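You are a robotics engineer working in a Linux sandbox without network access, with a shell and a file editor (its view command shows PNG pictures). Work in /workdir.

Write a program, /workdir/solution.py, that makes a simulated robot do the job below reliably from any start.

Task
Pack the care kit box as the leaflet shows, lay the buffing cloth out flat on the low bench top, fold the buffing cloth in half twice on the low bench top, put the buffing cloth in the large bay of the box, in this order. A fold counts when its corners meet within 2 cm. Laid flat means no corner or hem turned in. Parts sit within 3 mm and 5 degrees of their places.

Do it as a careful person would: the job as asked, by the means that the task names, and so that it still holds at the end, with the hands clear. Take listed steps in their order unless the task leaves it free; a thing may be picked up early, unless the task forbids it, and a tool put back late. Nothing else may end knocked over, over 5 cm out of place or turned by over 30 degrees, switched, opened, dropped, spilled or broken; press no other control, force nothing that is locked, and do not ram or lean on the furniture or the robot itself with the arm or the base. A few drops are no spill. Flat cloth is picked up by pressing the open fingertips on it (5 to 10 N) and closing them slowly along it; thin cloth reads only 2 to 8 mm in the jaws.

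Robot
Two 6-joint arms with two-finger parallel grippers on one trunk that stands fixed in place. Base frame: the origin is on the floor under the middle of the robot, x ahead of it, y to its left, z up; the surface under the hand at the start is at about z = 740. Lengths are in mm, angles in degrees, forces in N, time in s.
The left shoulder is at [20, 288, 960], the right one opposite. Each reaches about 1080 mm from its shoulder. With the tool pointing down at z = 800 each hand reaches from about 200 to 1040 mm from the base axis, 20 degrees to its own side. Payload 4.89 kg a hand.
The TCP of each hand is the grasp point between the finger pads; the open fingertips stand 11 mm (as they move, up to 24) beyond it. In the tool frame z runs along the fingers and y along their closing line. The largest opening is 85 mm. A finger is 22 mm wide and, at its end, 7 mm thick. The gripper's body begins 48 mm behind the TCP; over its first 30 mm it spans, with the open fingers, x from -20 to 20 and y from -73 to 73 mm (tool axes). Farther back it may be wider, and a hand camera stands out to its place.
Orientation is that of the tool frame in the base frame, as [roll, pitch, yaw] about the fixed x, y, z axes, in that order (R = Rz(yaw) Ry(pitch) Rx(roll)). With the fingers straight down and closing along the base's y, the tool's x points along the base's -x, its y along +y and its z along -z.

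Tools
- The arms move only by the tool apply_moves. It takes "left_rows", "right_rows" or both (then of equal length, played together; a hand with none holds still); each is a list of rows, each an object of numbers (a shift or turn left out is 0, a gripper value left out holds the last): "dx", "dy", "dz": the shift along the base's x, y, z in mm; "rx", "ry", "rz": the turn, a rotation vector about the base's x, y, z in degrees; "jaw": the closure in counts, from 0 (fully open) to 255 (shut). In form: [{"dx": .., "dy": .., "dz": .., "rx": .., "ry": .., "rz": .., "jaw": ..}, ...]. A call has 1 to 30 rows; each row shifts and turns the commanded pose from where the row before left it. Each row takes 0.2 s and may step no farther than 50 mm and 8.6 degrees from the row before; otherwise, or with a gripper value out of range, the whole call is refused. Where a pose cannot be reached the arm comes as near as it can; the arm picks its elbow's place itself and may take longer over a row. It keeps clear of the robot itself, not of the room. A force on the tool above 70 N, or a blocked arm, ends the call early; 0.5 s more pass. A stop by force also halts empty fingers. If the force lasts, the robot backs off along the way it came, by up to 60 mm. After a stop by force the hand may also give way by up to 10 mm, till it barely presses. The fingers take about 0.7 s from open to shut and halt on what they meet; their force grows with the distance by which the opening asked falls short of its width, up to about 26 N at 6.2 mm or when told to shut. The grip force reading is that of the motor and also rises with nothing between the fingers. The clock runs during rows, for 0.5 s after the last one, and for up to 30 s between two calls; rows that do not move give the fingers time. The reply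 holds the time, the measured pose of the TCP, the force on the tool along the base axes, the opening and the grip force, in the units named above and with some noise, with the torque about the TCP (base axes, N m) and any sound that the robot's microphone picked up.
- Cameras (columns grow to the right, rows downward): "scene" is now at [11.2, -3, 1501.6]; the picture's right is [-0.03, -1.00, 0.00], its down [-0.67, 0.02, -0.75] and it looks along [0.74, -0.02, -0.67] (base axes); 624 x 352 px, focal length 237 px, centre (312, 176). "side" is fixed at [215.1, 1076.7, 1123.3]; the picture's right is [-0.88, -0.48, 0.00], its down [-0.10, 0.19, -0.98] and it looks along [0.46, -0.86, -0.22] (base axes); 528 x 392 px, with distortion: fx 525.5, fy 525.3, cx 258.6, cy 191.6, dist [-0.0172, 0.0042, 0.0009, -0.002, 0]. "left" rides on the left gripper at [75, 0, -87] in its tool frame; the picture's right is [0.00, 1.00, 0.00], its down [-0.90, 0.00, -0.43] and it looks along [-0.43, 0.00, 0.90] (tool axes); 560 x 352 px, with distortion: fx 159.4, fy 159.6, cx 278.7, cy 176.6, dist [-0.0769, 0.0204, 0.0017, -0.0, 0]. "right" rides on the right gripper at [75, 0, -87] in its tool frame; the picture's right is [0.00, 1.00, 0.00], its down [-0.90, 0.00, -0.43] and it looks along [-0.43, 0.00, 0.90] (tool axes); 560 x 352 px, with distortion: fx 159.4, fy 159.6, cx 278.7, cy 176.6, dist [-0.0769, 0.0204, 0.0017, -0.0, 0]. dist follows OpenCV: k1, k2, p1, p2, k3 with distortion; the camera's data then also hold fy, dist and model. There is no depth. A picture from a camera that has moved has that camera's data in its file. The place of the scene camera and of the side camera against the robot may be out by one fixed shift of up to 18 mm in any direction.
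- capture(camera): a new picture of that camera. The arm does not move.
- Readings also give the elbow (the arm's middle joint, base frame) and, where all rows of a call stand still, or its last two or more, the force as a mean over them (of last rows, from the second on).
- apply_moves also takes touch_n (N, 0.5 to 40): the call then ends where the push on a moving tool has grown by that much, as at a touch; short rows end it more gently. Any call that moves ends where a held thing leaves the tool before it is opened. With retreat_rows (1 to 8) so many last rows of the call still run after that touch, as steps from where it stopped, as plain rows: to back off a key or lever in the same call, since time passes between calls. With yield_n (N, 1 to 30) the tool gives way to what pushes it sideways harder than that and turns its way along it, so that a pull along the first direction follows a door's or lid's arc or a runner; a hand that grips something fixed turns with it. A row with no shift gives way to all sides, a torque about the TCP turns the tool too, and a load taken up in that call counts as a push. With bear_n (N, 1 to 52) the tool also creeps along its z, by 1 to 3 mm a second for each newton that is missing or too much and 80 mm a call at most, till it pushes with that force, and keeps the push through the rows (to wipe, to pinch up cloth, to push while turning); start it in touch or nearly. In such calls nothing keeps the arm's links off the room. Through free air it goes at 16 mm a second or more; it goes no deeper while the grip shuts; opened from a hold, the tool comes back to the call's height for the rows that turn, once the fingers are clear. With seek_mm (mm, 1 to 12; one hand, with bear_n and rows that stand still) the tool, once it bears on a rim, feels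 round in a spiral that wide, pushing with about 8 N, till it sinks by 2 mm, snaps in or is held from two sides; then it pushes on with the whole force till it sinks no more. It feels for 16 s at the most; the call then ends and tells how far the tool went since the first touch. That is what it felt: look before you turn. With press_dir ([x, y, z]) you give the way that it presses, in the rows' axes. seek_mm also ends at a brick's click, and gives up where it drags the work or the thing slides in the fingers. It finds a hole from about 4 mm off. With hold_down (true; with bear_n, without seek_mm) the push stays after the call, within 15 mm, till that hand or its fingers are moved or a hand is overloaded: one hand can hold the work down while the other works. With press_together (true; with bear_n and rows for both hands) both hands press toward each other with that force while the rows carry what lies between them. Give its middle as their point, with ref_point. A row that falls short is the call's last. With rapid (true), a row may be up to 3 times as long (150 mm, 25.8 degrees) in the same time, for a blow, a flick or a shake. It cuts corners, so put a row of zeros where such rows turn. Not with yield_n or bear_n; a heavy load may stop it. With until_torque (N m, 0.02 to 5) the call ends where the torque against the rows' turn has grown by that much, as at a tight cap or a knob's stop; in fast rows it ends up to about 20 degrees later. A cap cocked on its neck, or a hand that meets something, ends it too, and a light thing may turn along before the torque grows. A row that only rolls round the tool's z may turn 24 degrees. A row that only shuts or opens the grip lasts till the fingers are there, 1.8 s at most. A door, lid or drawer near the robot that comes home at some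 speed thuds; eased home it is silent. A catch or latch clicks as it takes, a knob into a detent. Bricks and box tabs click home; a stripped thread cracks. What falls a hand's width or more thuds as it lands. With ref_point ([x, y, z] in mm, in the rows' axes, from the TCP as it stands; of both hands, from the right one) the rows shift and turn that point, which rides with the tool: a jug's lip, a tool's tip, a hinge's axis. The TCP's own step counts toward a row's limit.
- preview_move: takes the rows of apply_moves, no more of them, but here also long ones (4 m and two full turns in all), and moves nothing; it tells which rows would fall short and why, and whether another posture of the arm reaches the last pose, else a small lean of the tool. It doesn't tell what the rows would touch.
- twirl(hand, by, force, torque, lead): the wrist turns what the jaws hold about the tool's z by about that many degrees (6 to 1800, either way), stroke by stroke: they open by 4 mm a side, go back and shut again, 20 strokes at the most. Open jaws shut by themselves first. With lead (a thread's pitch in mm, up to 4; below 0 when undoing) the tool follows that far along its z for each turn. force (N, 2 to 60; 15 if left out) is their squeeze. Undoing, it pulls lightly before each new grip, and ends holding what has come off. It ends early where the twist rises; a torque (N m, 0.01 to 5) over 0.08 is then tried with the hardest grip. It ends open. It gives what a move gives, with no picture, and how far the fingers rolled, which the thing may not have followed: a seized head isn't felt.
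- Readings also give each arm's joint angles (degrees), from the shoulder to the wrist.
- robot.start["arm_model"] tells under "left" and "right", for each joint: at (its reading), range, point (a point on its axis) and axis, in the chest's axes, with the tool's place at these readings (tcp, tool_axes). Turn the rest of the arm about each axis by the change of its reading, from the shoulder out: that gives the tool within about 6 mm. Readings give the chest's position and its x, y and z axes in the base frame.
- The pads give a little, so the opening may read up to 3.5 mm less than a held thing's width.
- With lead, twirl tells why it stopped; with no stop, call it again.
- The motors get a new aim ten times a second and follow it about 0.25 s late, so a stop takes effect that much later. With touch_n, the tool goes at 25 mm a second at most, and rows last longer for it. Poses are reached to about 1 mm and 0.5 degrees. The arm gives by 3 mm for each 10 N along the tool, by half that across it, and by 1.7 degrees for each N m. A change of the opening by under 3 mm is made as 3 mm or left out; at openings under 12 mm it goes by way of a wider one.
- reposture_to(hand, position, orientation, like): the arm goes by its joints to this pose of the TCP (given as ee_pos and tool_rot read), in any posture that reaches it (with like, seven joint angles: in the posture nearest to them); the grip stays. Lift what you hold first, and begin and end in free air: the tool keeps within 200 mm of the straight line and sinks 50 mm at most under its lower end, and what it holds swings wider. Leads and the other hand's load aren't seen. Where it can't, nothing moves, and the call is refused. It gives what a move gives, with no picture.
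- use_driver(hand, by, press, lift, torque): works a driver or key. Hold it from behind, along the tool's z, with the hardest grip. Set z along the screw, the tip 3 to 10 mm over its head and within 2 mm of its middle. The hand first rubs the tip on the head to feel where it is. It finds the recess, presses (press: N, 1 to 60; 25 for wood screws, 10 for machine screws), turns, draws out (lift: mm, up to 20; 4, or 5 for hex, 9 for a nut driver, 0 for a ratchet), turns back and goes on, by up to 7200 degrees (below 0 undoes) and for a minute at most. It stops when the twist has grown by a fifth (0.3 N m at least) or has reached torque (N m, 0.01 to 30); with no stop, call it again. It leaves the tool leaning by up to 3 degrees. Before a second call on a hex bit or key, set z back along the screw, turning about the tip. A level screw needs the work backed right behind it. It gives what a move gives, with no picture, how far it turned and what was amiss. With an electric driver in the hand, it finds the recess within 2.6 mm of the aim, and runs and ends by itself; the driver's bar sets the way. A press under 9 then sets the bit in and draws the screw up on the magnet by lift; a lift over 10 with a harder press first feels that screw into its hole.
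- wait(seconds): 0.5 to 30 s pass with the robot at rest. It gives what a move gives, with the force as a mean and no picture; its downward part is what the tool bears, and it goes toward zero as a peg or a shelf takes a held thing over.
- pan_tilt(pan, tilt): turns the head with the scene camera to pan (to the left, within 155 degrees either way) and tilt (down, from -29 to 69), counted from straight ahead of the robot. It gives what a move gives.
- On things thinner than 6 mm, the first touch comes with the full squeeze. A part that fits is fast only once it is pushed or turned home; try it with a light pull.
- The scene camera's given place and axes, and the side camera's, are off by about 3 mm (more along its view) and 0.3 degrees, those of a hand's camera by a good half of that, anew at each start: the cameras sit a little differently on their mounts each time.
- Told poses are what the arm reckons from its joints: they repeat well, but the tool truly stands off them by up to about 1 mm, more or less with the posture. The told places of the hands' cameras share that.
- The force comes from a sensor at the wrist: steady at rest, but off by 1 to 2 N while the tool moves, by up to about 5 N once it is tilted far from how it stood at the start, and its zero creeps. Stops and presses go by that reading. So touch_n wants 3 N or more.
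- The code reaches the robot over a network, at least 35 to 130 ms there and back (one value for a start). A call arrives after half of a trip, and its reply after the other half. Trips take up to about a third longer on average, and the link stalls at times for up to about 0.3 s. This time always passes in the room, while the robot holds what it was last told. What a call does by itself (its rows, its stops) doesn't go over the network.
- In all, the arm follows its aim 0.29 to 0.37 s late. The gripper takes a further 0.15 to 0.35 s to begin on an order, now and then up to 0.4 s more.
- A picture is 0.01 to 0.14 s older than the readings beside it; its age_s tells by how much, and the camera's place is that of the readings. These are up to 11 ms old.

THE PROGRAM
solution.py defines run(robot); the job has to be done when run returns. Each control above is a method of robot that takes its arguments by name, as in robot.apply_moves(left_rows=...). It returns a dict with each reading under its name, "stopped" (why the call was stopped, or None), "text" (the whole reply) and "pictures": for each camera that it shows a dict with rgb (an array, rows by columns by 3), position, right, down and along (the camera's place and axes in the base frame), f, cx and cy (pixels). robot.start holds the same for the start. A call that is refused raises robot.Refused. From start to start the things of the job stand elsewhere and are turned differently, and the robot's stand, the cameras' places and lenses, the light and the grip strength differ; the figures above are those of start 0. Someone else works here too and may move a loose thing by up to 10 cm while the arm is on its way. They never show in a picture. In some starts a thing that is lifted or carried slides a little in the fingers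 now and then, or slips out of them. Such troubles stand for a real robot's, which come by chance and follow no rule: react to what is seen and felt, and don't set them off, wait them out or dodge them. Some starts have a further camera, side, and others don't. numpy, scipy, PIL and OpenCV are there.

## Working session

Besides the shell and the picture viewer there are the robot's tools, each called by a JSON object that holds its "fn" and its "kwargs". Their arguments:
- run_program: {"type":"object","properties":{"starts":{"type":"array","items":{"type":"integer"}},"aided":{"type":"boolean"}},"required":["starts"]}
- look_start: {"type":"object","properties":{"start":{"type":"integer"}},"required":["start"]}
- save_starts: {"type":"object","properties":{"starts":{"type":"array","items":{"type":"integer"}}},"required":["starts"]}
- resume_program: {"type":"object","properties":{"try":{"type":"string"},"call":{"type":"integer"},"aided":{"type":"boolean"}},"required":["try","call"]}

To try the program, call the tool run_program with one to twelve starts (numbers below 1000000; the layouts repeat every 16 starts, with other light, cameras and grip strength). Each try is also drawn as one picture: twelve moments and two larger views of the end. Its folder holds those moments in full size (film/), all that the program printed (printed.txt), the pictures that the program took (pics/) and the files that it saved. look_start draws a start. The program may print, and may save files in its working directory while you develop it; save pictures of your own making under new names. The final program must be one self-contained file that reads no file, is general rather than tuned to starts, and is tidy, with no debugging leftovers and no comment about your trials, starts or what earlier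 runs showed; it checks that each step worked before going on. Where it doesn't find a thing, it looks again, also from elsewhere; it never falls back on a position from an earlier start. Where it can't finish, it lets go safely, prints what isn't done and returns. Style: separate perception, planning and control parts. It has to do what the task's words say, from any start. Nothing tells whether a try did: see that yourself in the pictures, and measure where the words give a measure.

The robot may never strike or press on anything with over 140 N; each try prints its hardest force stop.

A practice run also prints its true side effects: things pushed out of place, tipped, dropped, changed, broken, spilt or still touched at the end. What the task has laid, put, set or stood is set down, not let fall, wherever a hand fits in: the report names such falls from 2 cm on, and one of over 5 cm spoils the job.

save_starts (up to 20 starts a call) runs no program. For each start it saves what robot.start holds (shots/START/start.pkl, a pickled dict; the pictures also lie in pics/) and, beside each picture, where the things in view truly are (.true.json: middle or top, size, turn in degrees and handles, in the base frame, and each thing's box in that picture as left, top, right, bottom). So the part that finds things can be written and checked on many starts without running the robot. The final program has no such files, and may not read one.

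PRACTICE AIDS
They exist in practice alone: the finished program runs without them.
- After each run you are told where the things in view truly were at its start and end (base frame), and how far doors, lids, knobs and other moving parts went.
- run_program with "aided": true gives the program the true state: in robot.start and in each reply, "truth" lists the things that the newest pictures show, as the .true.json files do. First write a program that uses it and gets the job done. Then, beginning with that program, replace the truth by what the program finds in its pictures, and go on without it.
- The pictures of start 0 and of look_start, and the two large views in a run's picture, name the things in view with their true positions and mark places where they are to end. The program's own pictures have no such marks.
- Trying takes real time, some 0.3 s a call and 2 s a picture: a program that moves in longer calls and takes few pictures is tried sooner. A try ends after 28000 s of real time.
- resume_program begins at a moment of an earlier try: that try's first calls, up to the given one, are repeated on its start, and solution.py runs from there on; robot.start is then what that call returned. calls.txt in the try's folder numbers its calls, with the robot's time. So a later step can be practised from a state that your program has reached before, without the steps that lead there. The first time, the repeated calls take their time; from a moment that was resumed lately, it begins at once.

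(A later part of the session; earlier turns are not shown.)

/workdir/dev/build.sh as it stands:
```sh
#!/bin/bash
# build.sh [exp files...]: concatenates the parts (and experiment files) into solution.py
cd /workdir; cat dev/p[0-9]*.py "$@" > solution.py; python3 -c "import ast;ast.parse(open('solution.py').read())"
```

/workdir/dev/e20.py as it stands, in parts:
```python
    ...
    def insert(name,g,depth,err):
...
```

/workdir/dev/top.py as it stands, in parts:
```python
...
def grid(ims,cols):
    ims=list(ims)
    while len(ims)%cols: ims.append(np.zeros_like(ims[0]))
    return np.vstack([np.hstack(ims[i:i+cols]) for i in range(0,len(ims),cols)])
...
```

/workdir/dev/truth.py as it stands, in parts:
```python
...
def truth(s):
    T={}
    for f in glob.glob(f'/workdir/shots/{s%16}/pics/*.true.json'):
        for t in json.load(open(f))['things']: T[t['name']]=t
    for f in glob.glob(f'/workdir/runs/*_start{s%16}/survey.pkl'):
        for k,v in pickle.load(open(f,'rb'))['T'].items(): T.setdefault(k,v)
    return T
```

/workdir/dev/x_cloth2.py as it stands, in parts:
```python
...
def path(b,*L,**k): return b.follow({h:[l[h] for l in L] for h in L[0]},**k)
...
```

```bash
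cd /workdir; cat dev/x_util.py dev/x_cloth.py dev/x_cloth2.py dev/e20.py
```

```text
import time, pickle
T0=time.time()
def st(b,h,tag=''):
    L=b.reading; print(tag,'t',L['time_s'],h,L[h+'_ee_pos'],L[h+'_tool_rot'],'F',b.force(h),'open',L[h+'_opening'],L[h+'_finger_force'],'STOP' if L['stopped'] else '','wall %.0f'%(time.time()-T0))
def tcloth(b,tag='',cam='scene'):
    r=b.robot.capture(camera=cam)
    for t in r.get('truth') or []:
        if 'cloth' in t['name']:
            print(tag,'CLOTH',[[int(v) for v in c] for c in t['own_corners']],'top',t['top_z'],'open',t['lies_open'],{k:v for k,v in t.items() if k not in('name','box','own_corners','top_z','lies_open','corners','centre')}); return np.array(t['own_corners'])
def shot(b,cam,name=None):
    r=b.robot.capture(camera=cam)
    if name: pickle.dump((r['pictures'][cam],r.get('truth'),b.reading),open(name+'.pkl','wb'))
    return r['pictures'][cam]
def mkbody(robot,s=0):
    if 'arm_model' not in robot.start:
        d=pickle.load(open('/workdir/shots/%d/start.pkl'%s,'rb'))
        class F: start=d
        b=Body(F); b.robot=robot; b.reading=robot.start
        if 'left_ee_pos' not in b.reading: b.wait()
        return b
    return Body(robot)
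def pinch(b,h,pose,opening=30,n=2,force=6):
    # pose: tool pose with p at fingertip contact point on the table
    tip=pose.backed(22)
    b.move(h,*b.sweep(h,tip.raised(60)),jaw=opening)
    b.move(h,tip.raised(12))
    b.move(h,tip.raised(-15),touch_n=4); st(b,h,'touch')
    j0=jaw_counts(opening)
    b.send({h:[dict(jaw=int(j)) for j in np.linspace(j0,255,n+1)[1:]]+[{}]},bear_n=force,press_dir=[0,0,-1]); st(b,h,'pinch')
LOG=open('log.txt','w')
def log(*a): print(*a,file=LOG,flush=True)
_send=Body.send
def send(self,rows,**o):
    r=_send(self,rows,**o); L=self.reading
    extra=[l for l in L['text'].split('\n') if not l.startswith(('left_','right_','time_s','chest','head')) and 'joints allow' not in l]
    log('   .',L['time_s'],{h:(L[h+'_ee_pos'],L[h+'_opening'],L[h+'_finger_force'],[round(float(v),1) for v in self.force(h)]) for h in rows},o if o else '',' | '.join(extra)[:300])
    return r
Body.send=send

Body.sweep=lambda self,h,g,start=None:[g]
def tnow(b,cam='scene'):
    return {t['name']:t for t in b.robot.capture(camera=cam).get('truth') or []}
ZB=740.
def tip_pose(p,yaw,lean=None): return tool_down(p,yaw,lean).backed(24)
def things(robot):
    T={t['name']:t for t in robot.start['truth']}
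    return T
def reach_pose(b,h,p,yaw,extra=60):
    out=unit((np.array(p)-b.arms[h].base)*vec(1,1,0))
    for ln in (0,5,10,15,20,25,30,35):
        g=tip_pose(p,yaw,ln*out)
        if b.arms[h].reaches(g,g.backed(extra)): return g
def move_box(b,B,goal):
    h='left'
    ws=[Pose(vec(*p),turn(a*Z)@DOWN) for p,a in (([100,0,20],90),([-100,0,20],90),([0,131,20],0),([0,-131,20],0),([100,0,20],-90),([-100,0,20],-90),([0,131,20],180),([0,-131,20],180))]
    y0=bearing(B.R[:,0]); dy=wrap(bearing(goal.R[:,0])-y0)
    mid=vec(790,270,756)
    path=[B,Pose(mid,B.R)]+[Pose(mid,turn((y0+dy*s)*Z)) for s in (.2,.4,.6,.8,1)]+[goal]
    for w in ws:
        q=[b.arms[h].solve(P@w) for P in path]
        if all(x is not None for x in q) and np.abs(np.diff([x[5] for x in q])).max()<100: break
    else: print('no box grip'); return
    g=B@w
    b.move(h,*b.sweep(h,g.backed(50)),jaw=35); b.move(h,g,step=20); b.set_jaw(h,0)
    b.move(h,*[P@w for P in path[1:]],step=25); b.set_jaw(h,35); b.move(h,b.pose(h).raised(100))
def cpinch(b,h,c,d,opening=40,inset=30,yaw=None,force=6):
    y=bearing(-d) if yaw is None else yaw
    p=at_height(c-inset*d,ZB+1)
    if yaw is None and abs(wrap(y))>100: y=wrap(y+180)
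    g=reach_pose(b,h,p,y)
    b.move(h,*b.sweep(h,g.backed(60)),g.raised(10),jaw=opening)
    b.move(h,g.raised(-12),touch_n=4)
    b.send({h:[dict(jaw=int(j)) for j in np.linspace(jaw_counts(opening),255,7)[1:]]+[{}]},bear_n=force,press_dir=[0,0,-1]); st(b,h,'pinch')
    return y
def lean_pose(b,h,p,yaw,extra=60,lean0=0):
    out=heading(yaw); out=out*np.sign(out@(np.array(p)-b.arms[h].base))
    for ln in range(lean0,46,3):
        g=tip_pose(p,yaw,ln*out)
        if b.arms[h].reaches(g,g.raised(extra)): return g
def pinch2(b,G,opening=40,force=6):
    b.follow({h:[G[h].raised(50),G[h].raised(10)] for h in G},jaw=opening)
    for h in G:
        b.move(h,G[h].raised(-12),touch_n=4)
    for h in G:
        b.send({h:[dict(jaw=int(j)) for j in np.linspace(jaw_counts(opening),255,7)[1:]]+[{}]},bear_n=force,press_dir=[0,0,-1]); st(b,h,'pinch')
def unpinch(b,H=HANDS,opening=40,force=3):
    for h in H:
        b.move(h,b.pose(h).raised(-25),touch_n=3)
    for h in H:
        b.send({h:[dict(jaw=int(j)) for j in np.linspace(255,jaw_counts(opening),5)[1:]]+[{}]},bear_n=force,press_dir=[0,0,-1])
    b.follow({h:[b.pose(h).raised(60)] for h in H},step=20)
def path(b,*L,**k): return b.follow({h:[l[h] for l in L] for h in L[0]},**k)
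def pinch_pair(b,G,inward,opening=40,force=6):
    b.follow({h:[G[h].raised(50),G[h].raised(10)] for h in G},jaw=opening)
    for h in G: b.move(h,G[h].raised(-12),touch_n=4)
    n=6
    b.send({h:[dict(jaw=int(j),dx=inward[h][0]/n,dy=inward[h][1]/n) for j in np.linspace(jaw_counts(opening),255,n+1)[1:]]+[{}] for h in G},bear_n=force,press_dir=[0,0,-1])
    for h in G: st(b,h,'pinch')
def fold_report(c,pairs): print('GAPS',[round(norm(c[i]-c[j])) for i,j in pairs])
def close_rows(opening,shift,n=4):
    js=list(np.linspace(jaw_counts(opening),jaw_counts(12),n+1)[1:])+[255]
    w=[(opening-12)/n/opening]*n+[12/opening]
    if norm(shift)==0: return [dict(jaw=int(j)) for j in js]+[{}]
    return [dict(jaw=int(j),dx=float(shift[0]/n),dy=float(shift[1]/n)) for j in js[:-1]]+[{},{'jaw':255},{}]
def pinchN(b,G,inward,opening=40,force=6):
    b.follow({h:b.sweep(h,G[h].raised(50))[-1:]+[G[h].raised(10)] for h in G},jaw=opening)
    for h in G: b.move(h,G[h].raised(-12),touch_n=4)
    b.send({h:close_rows(opening,inward[h]) for h in G},bear_n=force,press_dir=[0,0,-1])
    for h in G: st(b,h,'pinch')
def views(b,c,name=None):
    m=c.mean(0)
    b.follow({'left':[tool_down([600,250,950])],'right':[tool_down([m[0]+20,m[1],880])]},jaw=85); shot(b,'right',name)
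    b.move('right',tool_down([m[0]-130,m[1],830],0,25*X)); shot(b,'right')
SIDE={'left':1,'right':-1}
def hem_pose(h,tip,pitch,yaw=0,side=None):
    # fingers pointing along heading(yaw), pitched down; camera outward
    z=heading(yaw)*math.cos(math.radians(pitch))-Z*math.sin(math.radians(pitch)); x=(side or SIDE[h])*heading(yaw+90)
    return Pose(np.array(tip,float),np.column_stack([x,np.cross(z,x),z])).backed(24)
def tp(t): return Pose(vec(*t['centre']),turn(t['yaw']*Z))
def run(robot):
    b=mkbody(robot); T=things(robot); h='right'
    b.move(h,tool_down([650,-400,950])); T.update(tnow(b))
    move_box(b,tp(T['care kit box']),Pose(vec(770,100,756),turn(90*Z)))
    b.move('left',tool_down([550,400,1000]))
    def carry(name,yaw,tcp_above_bottom,opening,H):
        T.update(tnow(b,h)); t=T[name]; c=vec(*t['centre']); g=tool_down(c+(tcp_above_bottom-H/2)*Z,yaw)
        b.move(h,Pose(at_height(b.pose(h).p,900),b.pose(h).R),Pose(at_height(g.p,900),g.R),jaw=opening); T.update(tnow(b,h))
        if norm(vec(*T[name]['centre'])-c)>2: print('moved',name); return carry(name,yaw,tcp_above_bottom,opening,H)
        b.move(h,g,step=25); o=b.set_jaw(h,0); log(name,'grip',o,b.squeeze(h)); b.move(h,Pose(at_height(g.p,900),g.R)); return o
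    def insert(name,g,depth,err):
        # g: tool pose with the part's bottom at the rim
        b.move(h,Pose(at_height(g.p,900),g.R),g.raised(30)); pickle.dump((shot(b,h),b.reading),open(name.split()[-1]+'_hover.pkl','wb')); g=g.shifted(err)
        b.move(h,g.raised(4)); t0=b.reading['time_s']; out=name
        hit=b.touch(h,g.raised(-6),4); out+=' hit %s z%.1f'%(hit,b.pose(h).p[2]-g.p[2])
        if hit:
            b.send({h:[{},{}]},bear_n=8,seek_mm=4,press_dir=[0,0,-1]); out+=' seek %s F%s'%((b.pose(h).p-g.p+err).round(1),b.force(h).round(1))
        if b.pose(h).p[2]-g.p[2]>-depth+2:
            p=b.pose(h); b.touch(h,Pose(at_height(p.p,g.p[2]-depth-3),p.R),8); out+=' down %s F%s'%((b.pose(h).p-g.p+err).round(1),b.force(h).round(1))
        b.set_jaw(h,b.opening(h)+10); b.move(h,Pose(at_height(b.pose(h).p,900),g.R)); T.update(tnow(b,h))
        print(out,'%.0fs'%(b.reading['time_s']-t0),T[name]['centre'],T[name]['yaw'],T[name]['tilt'],'box',T['care kit box']['centre'],T['care kit box']['yaw']); b.wait()
    def near(y,ref): return ref+wrap(y-ref,180)
    carry('box divider',near(T['box divider']['yaw'],90),8+24,30,26); T.update(tnow(b)); B=tp(T['care kit box'])
    insert('box divider',tool_down(B.to_world([0,68,16+32]),T['care kit box']['yaw']),26,vec(1,1,0))
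    carry('well rack',near(T['well rack']['yaw'],90),36-9+20.5,70,36); B=tp(T['care kit box'])
    flip=abs(wrap(T['well rack']['yaw']-90))>90
    insert('well rack',tool_down(B.to_world([0,99,16+47.5]),T['care kit box']['yaw']),26,vec(1,-1,0))
    for name,x,H,ab,op in (('beeswax tin',-18.3,40,40-10+22.4,58),('board oil bottle',-68.5,90,40+23,56),('wax applicator',29.8,54,34+23.5,45),('sanding cork',72.3,55,34+23.5,45)):
        if T[name]['tilt']>3: continue
        carry(name,0,ab,op,H); K=tp(T['well rack'])
        insert(name,tool_down(K.to_world([x,0,18+ab]),T['care kit box']['yaw']),30,vec(-1,1,0))
```

```bash
cd /workdir; dev/build.sh dev/x_util.py dev/x_cloth.py dev/x_cloth2.py dev/e20.py; tail -5 solution.py | cut -c1-100
```

```text
    insert('well rack',tool_down(B.to_world([0,99,16+47.5]),T['care kit box']['yaw']),26,vec(1,-1,0)
    for name,x,H,ab,op in (('beeswax tin',-18.3,40,40-10+22.4,58),('board oil bottle',-68.5,90,40+23
        if T[name]['tilt']>3: continue
        carry(name,0,ab,op,H); K=tp(T['well rack'])
        insert(name,tool_down(K.to_world([x,0,18+ab]),T['care kit box']['yaw']),30,vec(-1,1,0))
```

{"fn": "run_program", "kwargs": {"starts": [3,9], "aided": true}}

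```text
start 3: the program crashed; ended at 79 s after 47 calls; force stops 0; side effects: care oil is still touched; picture: runs/026_start3/film.png
truly, at the start (base frame, mm): care kit box middle [863.0, 101.0, 756.0], turned 163.0 degrees; box divider middle [657.0, -458.0, 765.0], turned -90.0 degrees; well rack middle [741.0, -392.0, 767.0], turned -86.0 degrees; board oil bottle middle [827.0, -380.0, 794.0], turned 50.0 degrees; beeswax tin middle [830.0, -444.0, 769.0], turned -6.0 degrees; wax applicator middle [909.0, -534.0, 776.0], turned 166.0 degrees; sanding cork middle [746.0, -596.0, 753.0], turned 180.0 degrees; buffing cloth middle [849.0, -192.0, 758.0], its own corners [[732.0, -212.0, 741.0], [841.0, -217.0, 741.0], [972.0, -114.0, 741.0], [828.0, -244.0, 773.0]], 20% lying open; low bench top top [1010.0, -150.0, 740.0], turned -90.0 degrees; large bay of the box top [872.0, 130.0, 746.0], turned 163.0 degrees; care kit job board middle [782.0, -458.0, 750.0], turned -90.0 degrees
truly, at the end (base frame, mm): care kit box middle [772.0, 100.0, 756.0], turned 89.0 degrees; box divider middle [705.0, 100.0, 772.0], turned -90.0 degrees; well rack middle [673.0, 100.0, 777.0], turned -91.0 degrees; board oil bottle middle [827.0, -380.0, 792.0], turned 49.0 degrees; beeswax tin middle [830.0, -444.0, 767.0], turned -6.0 degrees; wax applicator middle [909.0, -534.0, 775.0], turned 166.0 degrees; sanding cork middle [746.0, -596.0, 753.0], turned 180.0 degrees; buffing cloth middle [849.0, -192.0, 758.0], its own corners [[732.0, -212.0, 741.0], [841.0, -217.0, 741.0], [972.0, -114.0, 741.0], [828.0, -244.0, 773.0]], 20% lying open; low bench top top [1010.0, -150.0, 740.0], turned -90.0 degrees; large bay of the box top [803.0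, 99.0, 746.0], turned 89.0 degrees; care kit job board middle [782.0, -458.0, 749.0], turned -90.0 degrees; birch glue caul middle [1130.0, -700.0, 749.0], turned -90.0 degrees
box divider hit True z-0.6 seek [  1.6   1.6 -13.2] F[-0.4  0.   4.6] down [  1.8   1.7 -13.3] F[ 0.3 -0.8  1.5] 9s [705.0, 101.0, 772.0] -90.0 8 box [771.0, 101.0, 756.0] 89.0
well rack hit True z-1.2 seek [  0.7  -0.  -12.4] F[0.  1.3 2.1] down [  0.8   0.1 -12.4] F[ 0.1 -0.9 -0.9] 8s [673.0, 100.0, 777.0] -91.0 8 box [772.0, 100.0, 756.0] 89.0
Traceback (most recent call last):
  File "solution.py", line 418, in run
    carry(name,0,ab,op,H); K=tp(T['well rack'])
    ~~~~~^^^^^^^^^^^^^^^^
  File "solution.py", line 398, in carry
    b.move(h,g,step=25); o=b.set_jaw(h,0); log(name,'grip',o,b.squeeze(h)); b.move(h,Pose(at_height(g.p,900),g.R)); return o
    ~~~~~~^^^^^^^^^^^^^
  File "solution.py", line 257, in move
    self.go({hand: list(poses)}, **options)
    ~~~~~~~^^^^^^^^^^^^^^^^^^^^^^^^^^^^^^^^
  File "solution.py", line 254, in go
    raise Failed(f"the {hand} hand did not get to its place")
<run_path>.Failed: the right hand did not get to its place

start 9: the program crashed; ended at 25 s after 13 calls; force stops 1, the hardest at 70 N; side effects: care rack is still touched; picture: runs/026_start9/film.png
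truly, at the start (base frame, mm): care kit box middle [859.0, 89.0, 756.0], turned 78.0 degrees; box divider middle [697.0, -520.0, 762.0], turned 94.0 degrees; well rack middle [742.0, -487.0, 767.0], turned -86.0 degrees; board oil bottle middle [847.0, -562.0, 794.0], turned 124.0 degrees; beeswax tin middle [821.0, -384.0, 769.0], turned 179.0 degrees; wax applicator middle [941.0, -464.0, 776.0], turned 96.0 degrees; sanding cork middle [801.0, -493.0, 776.0], turned -146.0 degrees; buffing cloth middle [892.0, -192.0, 759.0], its own corners [[771.0, -202.0, 745.0], [868.0, -191.0, 740.0], [1018.0, -101.0, 741.0], [854.0, -232.0, 778.0]], 21% lying open; low bench top top [1010.0, -150.0, 740.0], turned -90.0 degrees; large bay of the box top [889.0, 82.0, 746.0], turned 78.0 degrees; care kit job board middle [797.0, -484.0, 750.0], turned -86.0 degrees
truly, at the end (base frame, mm): care kit box middle [769.0, 102.0, 756.0], turned 91.0 degrees; box divider middle [697.0, -520.0, 761.0], turned 94.0 degrees; well rack middle [742.0, -487.0, 766.0], turned -86.0 degrees; board oil bottle middle [847.0, -562.0, 793.0], turned 124.0 degrees; beeswax tin middle [821.0, -384.0, 768.0], turned 179.0 degrees; wax applicator middle [941.0, -464.0, 775.0], turned 96.0 degrees; sanding cork middle [801.0, -493.0, 776.0], turned -146.0 degrees; buffing cloth middle [892.0, -192.0, 759.0], its own corners [[771.0, -202.0, 745.0], [868.0, -191.0, 740.0], [1018.0, -101.0, 741.0], [854.0, -232.0, 778.0]], 21% lying open; low bench top top [1010.0, -150.0, 740.0], turned -90.0 degrees; large bay of the box top [800.0, 103.0, 746.0], turned 91.0 degrees; care kit job board middle [797.0, -484.0, 750.0], turned -86.0 degrees
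Traceback (most recent call last):
  File "solution.py", line 411, in run
    carry('box divider',near(T['box divider']['yaw'],90),8+24,30,26); T.update(tnow(b)); B=tp(T['care kit box'])
    ~~~~~^^^^^^^^^^^^^^^^^^^^^^^^^^^^^^^^^^^^^^^^^^^^^^^^^^^^^^^^^^^
  File "solution.py", line 398, in carry
    b.move(h,g,step=25); o=b.set_jaw(h,0); log(name,'grip',o,b.squeeze(h)); b.move(h,Pose(at_height(g.p,900),g.R)); return o
    ~~~~~~^^^^^^^^^^^^^
  File "solution.py", line 257, in move
    self.go({hand: list(poses)}, **options)
    ~~~~~~~^^^^^^^^^^^^^^^^^^^^^^^^^^^^^^^^
  File "solution.py", line 249, in go
    raise Failed("a hand was stopped on its way")
<run_path>.Failed: a hand was stopped on its way
```

View /workdir/runs/026_start3/film.png

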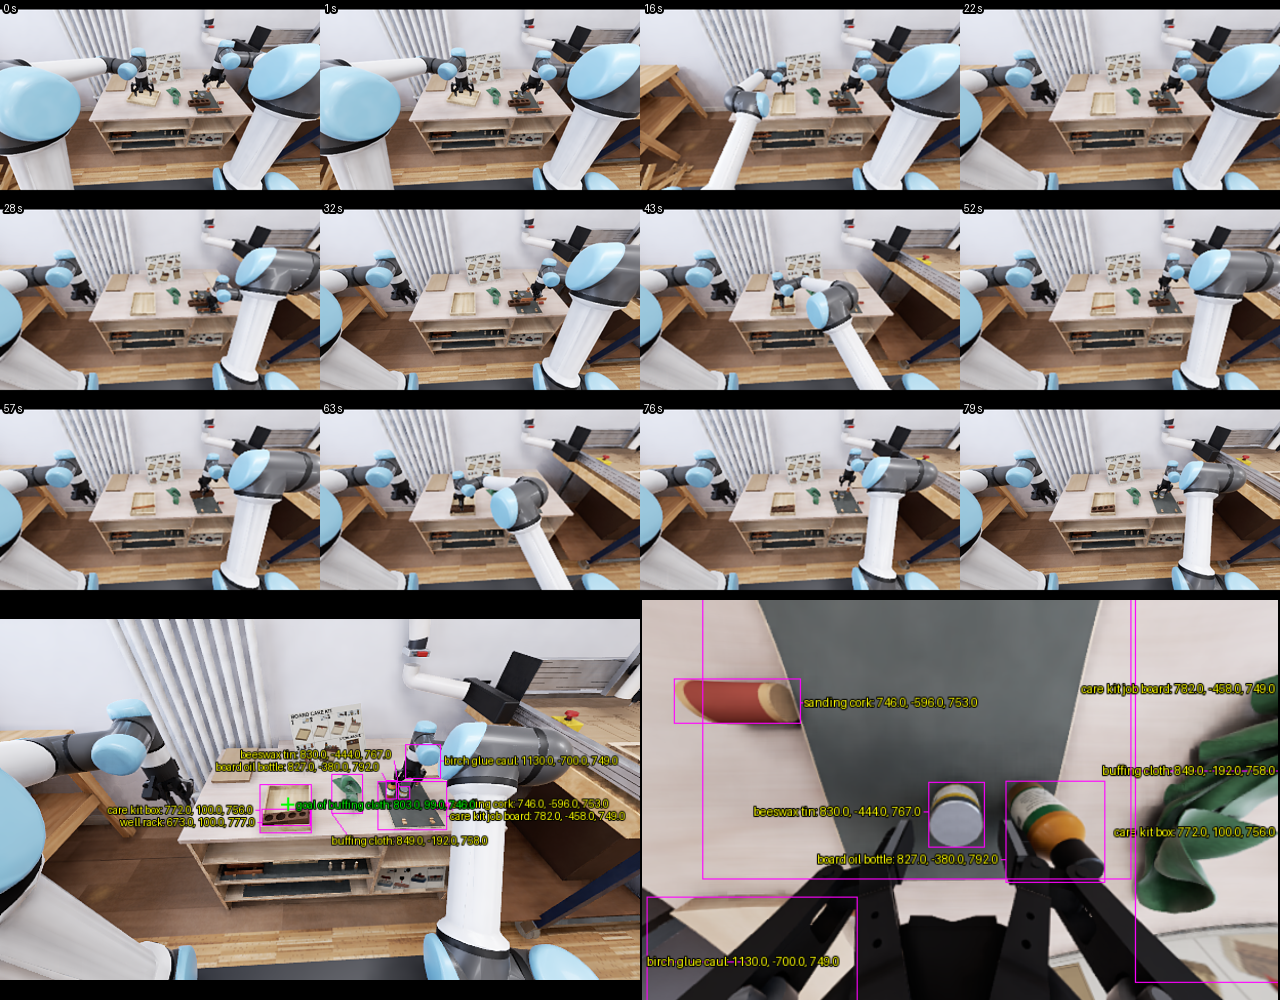

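```bash
cd /workdir; cat runs/026_start3/log.txt | cut -c1-330; ls runs/026_start3 runs/026_start3/pics runs/026_start3/film
```

```text
   . 1.3 {'right': ([650.1, -400.0, 950.5], 85.1, 0.0, [0.3, -0.5, -0.1])}  
   . 6.6 {'left': ([899.6, 227.4, 826.8], 36.0, 0.1, [-0.5, -0.5, -0.6])}  
   . 8.1 {'left': ([901.3, 226.2, 776.1], 36.0, 0.0, [0.4, 0.0, -0.1])}  
   . 9.9 {'left': ([901.4, 226.1, 776.2], 8.9, 35.0, [0.2, -0.1, 0.2])}  
   . 15.8 {'left': ([901.6, 99.1, 776.2], 8.9, 34.5, [0.5, 0.4, -0.4])}  
   . 17.3 {'left': ([901.7, 99.2, 776.3], 35.6, 0.0, [0.1, 0.3, -0.6])}  
   . 18.9 {'left': ([901.7, 99.0, 876.0], 35.6, 0.2, [0.0, -0.1, 0.1])}  
   . 22.2 {'left': ([549.8, 400.8, 1000.0], 35.6, 0.1, [0.3, -0.1, -0.4])}  
   . 26.1 {'right': ([657.1, -458.4, 899.8], 31.4, 0.0, [0.1, 0.5, -0.4])}  
   . 28.2 {'right': ([657.0, -458.1, 784.0], 31.4, 0.0, [0.3, -0.5, 0.3])}  
   . 29.9 {'right': ([657.0, -458.2, 783.9], 7.9, 35.1, [0.3, -0.6, 0.1])}  
box divider grip 7.9 35.1
   . 31.4 {'right': ([657.4, -457.0, 900.4], 7.9, 35.0, [0.9, -1.1, -1.0])}  
   . 35.5 {'right': ([702.7, 99.2, 833.7], 7.9, 34.6, [-0.2, 0.1, -0.2])}  
   . 36.8 {'right': ([703.8, 100.5, 808.6], 7.9, 34.4, [0.0, -0.3, -0.6])}  
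   . 38.0 {'right': ([704.3, 100.4, 803.4], 7.9, 34.8, [0.2, 0.0, -0.8])} {'touch_n': 4} stopped in row 2 (right hand): the force on the tool changed by as much as was asked; the commanded pose now lies on the row's line, as far along as the tool got
   . 41.6 {'right': ([704.6, 101.6, 790.8], 7.9, 35.1, [-0.4, 0.0, 4.6])} {'bear_n': 8, 'seek_mm': 4, 'press_dir': [0, 0, -1]} the right tool went since the first touch: [0.5, 1.0, -6.2] | stopped in row 2 (right hand): it sank and bears again, or is held from two sides; the commanded pose is now the measured one
   . 42.8 {'right': ([704.8, 101.7, 790.7], 7.9, 34.9, [0.3, -0.8, 1.5])} {'touch_n': 8} stopped in row 1 (right hand): the force on the tool changed by as much as was asked; the commanded pose now lies on the row's line, as far along as the tool got
   . 44.3 {'right': ([704.8, 101.7, 790.8], 18.8, 0.0, [0.3, -0.3, 0.3])}  
   . 45.8 {'right': ([704.5, 101.7, 899.6], 18.8, 0.0, [0.1, 0.3, -0.1])}  
   . 51.5 {'right': ([740.7, -391.4, 900.4], 71.0, 0.1, [0.7, 1.0, 0.2])}  
   . 53.6 {'right': ([740.8, -391.7, 796.5], 71.0, 0.1, [0.9, -0.6, 0.5])}  
   . 55.4 {'right': ([741.0, -391.9, 796.7], 52.1, 34.4, [1.0, -0.4, 0.3])}  
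well rack grip 52.1 34.4
   . 56.9 {'right': ([740.9, -392.0, 899.7], 52.1, 34.4, [0.4, -0.3, -2.1])}  
   . 60.6 {'right': ([673.4, 102.3, 848.8], 52.1, 33.9, [0.1, -0.5, -1.6])}  
   . 61.9 {'right': ([672.2, 101.4, 823.9], 52.1, 34.0, [0.1, 0.3, -1.9])}  
   . 63.1 {'right': ([672.5, 101.7, 818.3], 52.1, 34.4, [0.1, -0.4, -2.6])} {'touch_n': 4} stopped in row 2 (right hand): the force on the tool changed by as much as was asked; the commanded pose now lies on the row's line, as far along as the tool got
   . 66.0 {'right': ([672.7, 102.7, 807.1], 52.1, 34.1, [0.0, 1.3, 2.1])} {'bear_n': 8, 'seek_mm': 4, 'press_dir': [0, 0, -1]} the right tool went since the first touch: [0.1, 0.5, -7.9] | stopped in row 2 (right hand): it sank and bears again, or is held from two sides; the commanded pose is now the measured one
   . 67.2 {'right': ([672.8, 102.8, 807.1], 52.1, 34.4, [0.1, -0.9, -0.9])} {'touch_n': 8} stopped in row 1 (right hand): the force on the tool changed by as much as was asked; the commanded pose now lies on the row's line, as far along as the tool got
   . 68.7 {'right': ([672.9, 102.8, 807.0], 62.4, 0.1, [0.1, -0.7, -0.5])}  
   . 70.3 {'right': ([672.5, 103.5, 900.1], 62.4, 0.2, [0.0, -0.2, -0.9])}  
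   . 75.5 {'right': ([829.7, -444.4, 900.2], 58.4, 0.2, [0.1, 0.3, -0.3])}  
   . 77.4 {'right': ([832.3, -443.8, 810.9], 59.7, 4.3, [-1.1, -1.5, 20.1])}  
   . 78.5 {'right': ([831.5, -444.6, 810.8], 60.4, 7.6, [-0.3, -2.7, 35.2])}  
runs/026_start3:
calls.txt
divider_hover.pkl
film
film.png
log.txt
pics
printed.txt
rack_hover.pkl
solution.py

runs/026_start3/film:
00_0s.png
01_1s.png
02_16s.png
03_22s.png
04_28s.png
05_32s.png
06_43s.png
07_52s.png
08_57s.png
09_63s.png
10_76s.png
11_79s.png

runs/026_start3/pics:
000_left.json
000_left.png
000_right.json
000_right.png
000_scene.json
000_scene.png
000_side.json
000_side.png
002_scene.json
002_scene.png
013_right.json
013_right.png
015_right.json
015_right.png
020_scene.json
020_scene.png
022_right.json
022_right.png
031_right.json
031_right.png
033_right.json
033_right.png
036_right.json
036_right.png
042_right.json
042_right.png
051_right.json
051_right.png
053_right.json
053_right.png
056_right.json
056_right.png
```

```bash
cd /workdir; python3 dev/mont.py pics/b.png 2 1.6 runs/026_start3/pics/022_right.png runs/026_start3/pics/042_right.png runs/026_start3/pics/031_right.png runs/026_start3/pics/051_right.png; cat dev/top.py dev/truth.py dev/mock.py dev/mont.py; cat runs/026_start3/calls.txt | cut -c1-100 | sed -n 18,34p
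```

```text
import cv2,numpy as np
def topview(p,m,z=742,half=(200,200),res=1.):
    xs,ys=np.meshgrid(np.arange(half[0],-half[0],-res),np.arange(half[1],-half[1],-res),indexing='ij')
    P=np.stack([m[0]+xs,m[1]+ys,np.full_like(xs,z)],-1).reshape(-1,3)
    Rm=np.array([p['right'],p['down'],p['along']]); Q=(P-p['position'])@Rm.T
    uv=cv2.projectPoints(Q,np.zeros(3),np.zeros(3),np.array([[p['f'],0,p['cx']],[0,p.get('fy',p['f']),p['cy']],[0,0,1]]),np.array(p.get('dist',[0.]*5)))[0].reshape(*xs.shape,2).astype('f')
    im=cv2.remap(p['rgb'][...,::-1].copy(),uv[...,0],uv[...,1],cv2.INTER_CUBIC)
    return im,lambda c:(int((half[1]-(c[1]-m[1]))/res),int((half[0]-(c[0]-m[0]))/res))
def grid(ims,cols):
    ims=list(ims)
    while len(ims)%cols: ims.append(np.zeros_like(ims[0]))
    return np.vstack([np.hstack(ims[i:i+cols]) for i in range(0,len(ims),cols)])
def proj(p,P):
    P=np.asarray(P,float); Rm=np.array([p['right'],p['down'],p['along']]); Q=(P.reshape(-1,3)-p['position'])@Rm.T
    return cv2.projectPoints(Q,np.zeros(3),np.zeros(3),np.array([[p['f'],0,p['cx']],[0,p.get('fy',p['f']),p['cy']],[0,0,1]]),np.array(p.get('dist',[0.]*5)))[0].reshape(*P.shape[:-1],2).astype('f')
def planeview(p,o,u,v,hu,hv,res):
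    a,b=np.meshgrid(np.arange(-hu,hu,res)+res/2,np.arange(hv,-hv,-res)-res/2)
    uv=proj(p,np.array(o)+a[...,None]*u+b[...,None]*v)
    return cv2.remap(p['rgb'][...,::-1].copy(),uv[...,0],uv[...,1],cv2.INTER_CUBIC)
def ticks(im,hu,hv,res,step=10):
    for k in range(-int(hu//step),int(hu//step)+1):
        for j in range(-int(hv//step),int(hv//step)+1): cv2.circle(im,(int((hu+k*step)/res),int((hv+j*step)/res)),1,(255,0,0) if k*j else (0,0,255),-1)
    return im
import json
def loadpic(f):
    p=json.load(open(f[:-4]+'.json')); p['rgb']=cv2.imread(f)[...,::-1].copy(); return p
hd=lambda a:np.array([np.cos(np.radians(a)),np.sin(np.radians(a)),0])
import json,glob,pickle,os
def truth(s):
    T={}
    for f in glob.glob(f'/workdir/shots/{s%16}/pics/*.true.json'):
        for t in json.load(open(f))['things']: T[t['name']]=t
    for f in glob.glob(f'/workdir/runs/*_start{s%16}/survey.pkl'):
        for k,v in pickle.load(open(f,'rb'))['T'].items(): T.setdefault(k,v)
    return T
"""Kinematic mock robot to catch script bugs offline. usage: mock.py start"""
import sys,pickle,os,numpy as np,copy
os.chdir('/tmp'); sys.path.insert(0,'/workdir/dev')
from truth import truth
G={}; exec(compile(open('/workdir/solution.py').read(),'solution.py','exec'),G)
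from scipy.spatial.transform import Rotation
class Mock:
    class Refused(Exception): pass
    def __init__(s,n):
        s.start=pickle.load(open(f'/workdir/shots/{n}/start.pkl','rb')); s.T=list(truth(n).values()); s.start['truth']=s.T
        s.K={h:G['Kinematics'](s.start,h) for h in G['HANDS']}; s.r=dict(s.start); s.t=0; s.n=0
        s.P={h:G['Pose'](np.array(s.start[h+'_ee_pos']),Rotation.from_euler('xyz',s.start[h+'_tool_rot'],degrees=True).as_matrix()) for h in s.K}
    def apply_moves(s,left_rows=None,right_rows=None,**o):
        s.n+=1
        for h,rows in (('left',left_rows),('right',right_rows)):
            if not rows: continue
            assert 1<=len(rows)<=30
            bad=None
            for r in rows:
                d=np.array([r.get(k,0) for k in ('dx','dy','dz')],float); w=np.array([r.get(k,0) for k in ('rx','ry','rz')],float)
                assert np.linalg.norm(d)<=50 and np.linalg.norm(w)<=8.6,(d,w)
                s.P[h]=G['Pose'](s.P[h].p+d,G['turn'](w)@s.P[h].R); q=s.K[h].solve(s.P[h])
                if q is None: bad=s.P[h]
                else:
                    if abs(q[5]-s.r[h+'_joint angles'][6])>60: print('ROLL JUMP',h,s.n)
                    s.r[h+'_joint angles']=list(np.insert(q,2,0))
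                if 'jaw' in r: s.r[h+'_opening']=max(85-r['jaw']/2.95,2.); s.r[h+'_finger_force']=25
            if bad: print('UNREACHABLE call',s.n,h,bad.p.round(),bad.R[:,2].round(2))
            s.r[h+'_ee_pos']=list(s.P[h].p); s.r[h+'_tool_rot']=list(Rotation.from_matrix(s.P[h].R).as_euler('xyz',degrees=True))
        s.t+=.2*len(left_rows or right_rows)+.6; s.r.update(time_s=round(s.t,1),stopped=None,text=''); return dict(s.r)
    def wait(s,seconds): s.t+=seconds; return dict(s.r,stopped=None)
    def pan_tilt(s,pan,tilt): return dict(s.r,stopped=None)
    def capture(s,camera):
        p=dict(s.start['pictures'].get(camera,s.start['pictures']['scene']))
        if camera in s.P:
            P=s.P[camera]; p.update(position=list(P.to_world([75,0,-87])),right=list(P.R@[0,1,0]),down=list(P.R@[-.9026,0,-.4305]),along=list(P.R@[-.4305,0,.9026]))
        return dict(pictures={camera:p},truth=s.T)
m=Mock(int(sys.argv[1])); G['run'](m); print('mock ok: calls',m.n,'time',round(m.t))
import sys,cv2,numpy as np
# usage: mont.py out cols scale files...
out,cols,sc=sys.argv[1],int(sys.argv[2]),float(sys.argv[3])
ims=[]
for f in sys.argv[4:]:
    im=cv2.imread(f); im=cv2.resize(im,None,fx=sc,fy=sc,interpolation=cv2.INTER_CUBIC if sc>1 else cv2.INTER_AREA)
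    cv2.putText(im,'/'.join(f.split('/')[-3:])[-34:],(3,12),0,0.4,(0,0,255),1); ims.append(im)
H=max(i.shape[0] for i in ims);W=max(i.shape[1] for i in ims)
ims=[cv2.copyMakeBorder(i,0,H-i.shape[0],0,W-i.shape[1],0) for i in ims]
while len(ims)%cols: ims.append(np.zeros_like(ims[0]))
cv2.imwrite(out,np.vstack([np.hstack(ims[i:i+cols]) for i in range(0,len(ims),cols)]))
18 35.6 s capture
19 36.8 s apply_moves
20 38.0 s apply_moves
21 41.6 s apply_moves
22 42.8 s apply_moves
23 44.3 s apply_moves
24 45.8 s apply_moves
25 46.0 s capture
26 47.1 s wait
27 47.2 s capture
28 51.5 s apply_moves
29 51.7 s capture
30 53.6 s apply_moves
31 55.4 s apply_moves
32 56.9 s apply_moves
33 60.6 s apply_moves
34 60.7 s capture
```

View /workdir/pics/b.png

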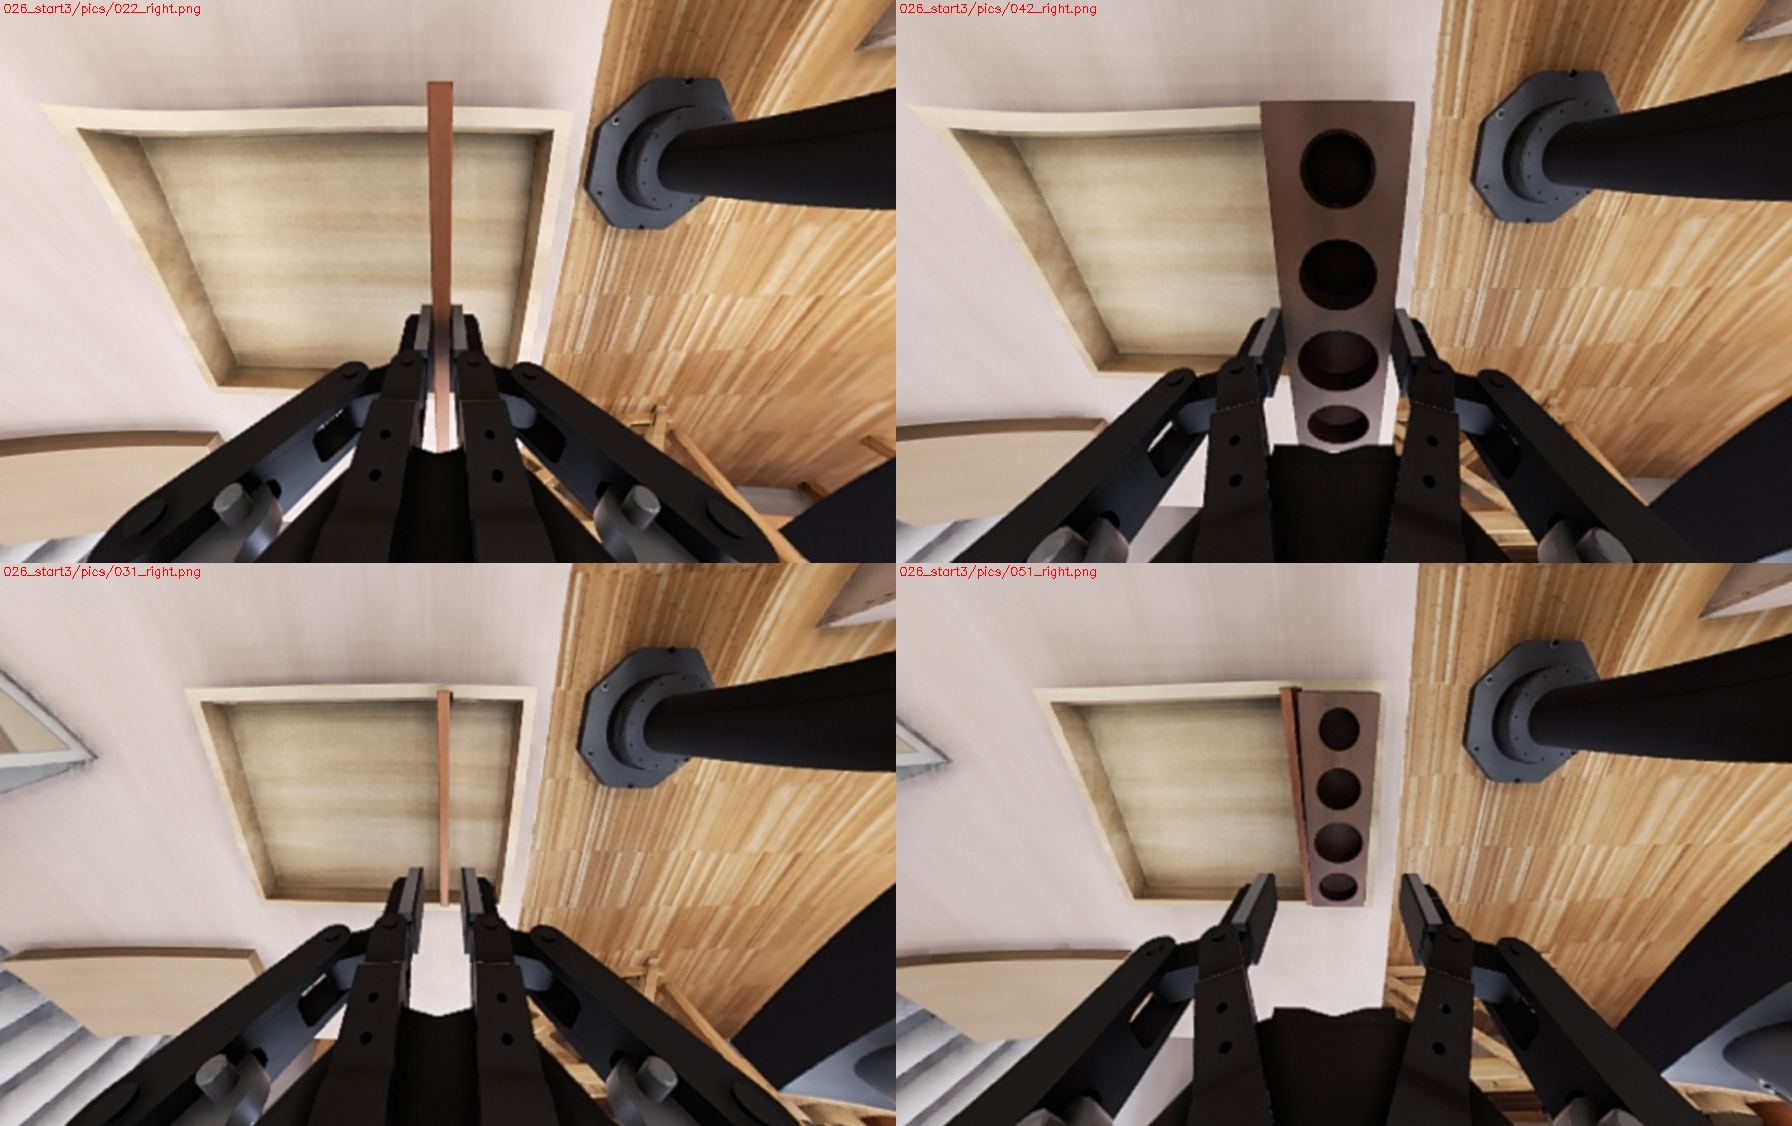

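```bash
cd /workdir
cat > /tmp/v.py <<'E'
import pickle,cv2,numpy as np,sys
sys.path.insert(0,'/workdir/dev')
from top import *
ims=[]
for s in (1,2,4,5,8,11):
    d=pickle.load(open(f'/workdir/runs/008_start{s}/survey.pkl','rb'))
    if s==1: print([e['tag'] for e in d['D']]); print(d['T']['box divider'],d['T']['beeswax tin'],d['T']['care kit job board'],sep='\n'); print({k:v for k,v in d['D'][1]['pic'].items() if k!='rgb'})
    e=[e for e in d['D'] if e['tag']=='rsurvey'][0]
    ims.append(e['pic']['rgb'][...,::-1])
cv2.imwrite('/workdir/pics/b.png',grid(ims,3))
E
python3 /tmp/v.py; python3 - <<'E'
import sys; sys.path.insert(0,'/workdir/dev')
from truth import truth
for s in range(16):
    T=truth(s); print(s,*['%s:%s y%d t%d'%(k.split()[-1][:4],','.join(str(int(v)) for v in T[k]['centre']),T[k]['yaw'],T[k]['tilt']) for k in ('box divider','well rack','board oil bottle','beeswax tin','wax applicator','sanding cork') if k in T])
E
```

```text
['lsurvey', 'rsurvey', 'rsurvey', 'rsurvey', 'rsurvey', 'cloth', 'box divider', 'box divider', 'well rack', 'well rack', 'board oil bottle', 'board oil bottle', 'beeswax tin', 'beeswax tin', 'wax applicator', 'wax applicator', 'sanding cork', 'sanding cork', 'box', 'box', 'box']
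{'name': 'box divider', 'centre': [647.0, -458.0, 762.0], 'size': [197.0, 8.0, 26.0], 'yaw': -92.0, 'tilt': 0, 'foot_top_z': [749.0, 775.0]}
{'name': 'beeswax tin', 'centre': [863.0, -399.0, 759.0], 'size': [40.0, 40.0, 40.0], 'yaw': 3.0, 'tilt': 90, 'foot_top_z': [735.0, 784.0]}
{'name': 'care kit job board', 'centre': [795.0, -546.0, 750.0], 'size': [220.0, 310.0, 20.0], 'yaw': -92.0, 'tilt': 0, 'foot_top_z': [740.0, 760.0]}
{'position': array([ 718.8, -620.5, 1030. ]), 'right': array([-1.e-04,  1.e+00,  3.e-04]), 'down': array([0.902 , 0.    , 0.4319]), 'along': array([ 4.319e-01,  2.000e-04, -9.020e-01]), 'f': 159.4, 'cx': 278.7, 'cy': 176.6, 'fy': 159.6, 'dist': array([-0.0769,  0.0204,  0.0017, -0.    ,  0.    ]), 'model': 'radial', 'age_s': 0.044}
0 divi:658,-471,762 y-105 t0 rack:750,-535,767 y-90 t0 bott:959,-512,794 y79 t0 tin:847,-463,769 y2 t0 appl:919,-368,754 y153 t95 cork:904,-493,776 y-40 t0
1 divi:647,-458,762 y-92 t0 rack:740,-544,767 y-92 t0 bott:837,-602,794 y-126 t0 tin:863,-399,759 y3 t90 appl:909,-591,776 y-44 t0 cork:990,-432,753 y94 t90
2 divi:630,-441,749 y107 t102 rack:733,-365,766 y-91 t5 bott:887,-659,757 y2 t90 tin:915,-533,769 y-25 t0 appl:898,-411,776 y-57 t0 cork:818,-551,776 y16 t0
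3 divi:657,-458,765 y-90 t0 rack:741,-392,767 y-86 t0 bott:827,-380,794 y50 t0 tin:830,-444,769 y-6 t0 appl:909,-534,776 y166 t0 cork:746,-596,753 y180 t90
4 divi:624,-576,747 y-78 t102 rack:725,-455,767 y90 t0 bott:873,-588,794 y-90 t0 tin:799,-413,766 y-38 t23 appl:916,-430,776 y26 t0 cork:818,-619,776 y-45 t0
5 divi:652,-421,762 y-75 t0 rack:750,-485,767 y-90 t0 bott:827,-424,794 y119 t0 tin:953,-364,766 y-157 t23 appl:891,-470,776 y179 t0 cork:878,-590,776 y-117 t0
6 divi:669,-543,765 y-89 t0 rack:714,-568,767 y90 t0 bott:938,-548,794 y-9 t0 tin:814,-538,769 y119 t0 appl:874,-361,754 y10 t95 cork:937,-627,776 y-27 t0
7 divi:647,-459,762 y79 t0 rack:747,-521,767 y-80 t0 bott:833,-581,794 y79 t0 tin:829,-450,769 y158 t0 appl:916,-381,754 y3 t95 cork:941,-538,776 y-114 t0
8 divi:676,-416,762 y102 t0 rack:763,-489,767 y-98 t0 bott:878,-540,794 y172 t0 tin:837,-649,759 y172 t90 appl:939,-519,776 y46 t0 cork:925,-614,776 y93 t0
9 divi:697,-520,762 y94 t0 rack:742,-487,767 y-86 t0 bott:847,-562,794 y124 t0 tin:821,-384,769 y179 t0 appl:941,-464,776 y96 t0 cork:801,-493,776 y-146 t0
10 divi:665,-489,765 y-89 t0 rack:735,-489,767 y-89 t0 bott:876,-378,794 y96 t0 tin:936,-362,765 y-133 t20 appl:859,-517,776 y0 t0 cork:991,-463,753 y-92 t90
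11 divi:668,-475,758 y86 t89 rack:750,-585,767 y-90 t0 bott:863,-410,758 y-4 t90 tin:826,-594,769 y78 t0 appl:911,-411,755 y-169 t95 cork:993,-537,753 y-100 t90
12 divi:663,-614,762 y90 t4 rack:734,-511,767 y-91 t0 bott:909,-418,794 y87 t0 tin:833,-418,769 y-146 t0 appl:863,-504,776 y-10 t0 cork:915,-570,776 y6 t0
13 divi:671,-482,765 y-94 t0 rack:741,-488,767 y-94 t0 bott:860,-502,794 y54 t0 tin:822,-598,769 y63 t0 appl:1019,-467,754 y85 t95 cork:939,-582,776 y91 t0
14 divi:961,-585,762 y-177 t5 rack:727,-445,767 y-83 t0 bott:904,-379,794 y89 t0 tin:636,-527,765 y-12 t20 appl:912,-449,776 y28 t0 cork:803,-455,776 y176 t0
15 divi:730,-461,765 y-90 t0 rack:800,-461,767 y-90 t0 bott:994,-483,794 y-178 t0 tin:872,-396,769 y-162 t0 appl:948,-375,776 y-30 t0 cork:910,-520,776 y63 t0
```

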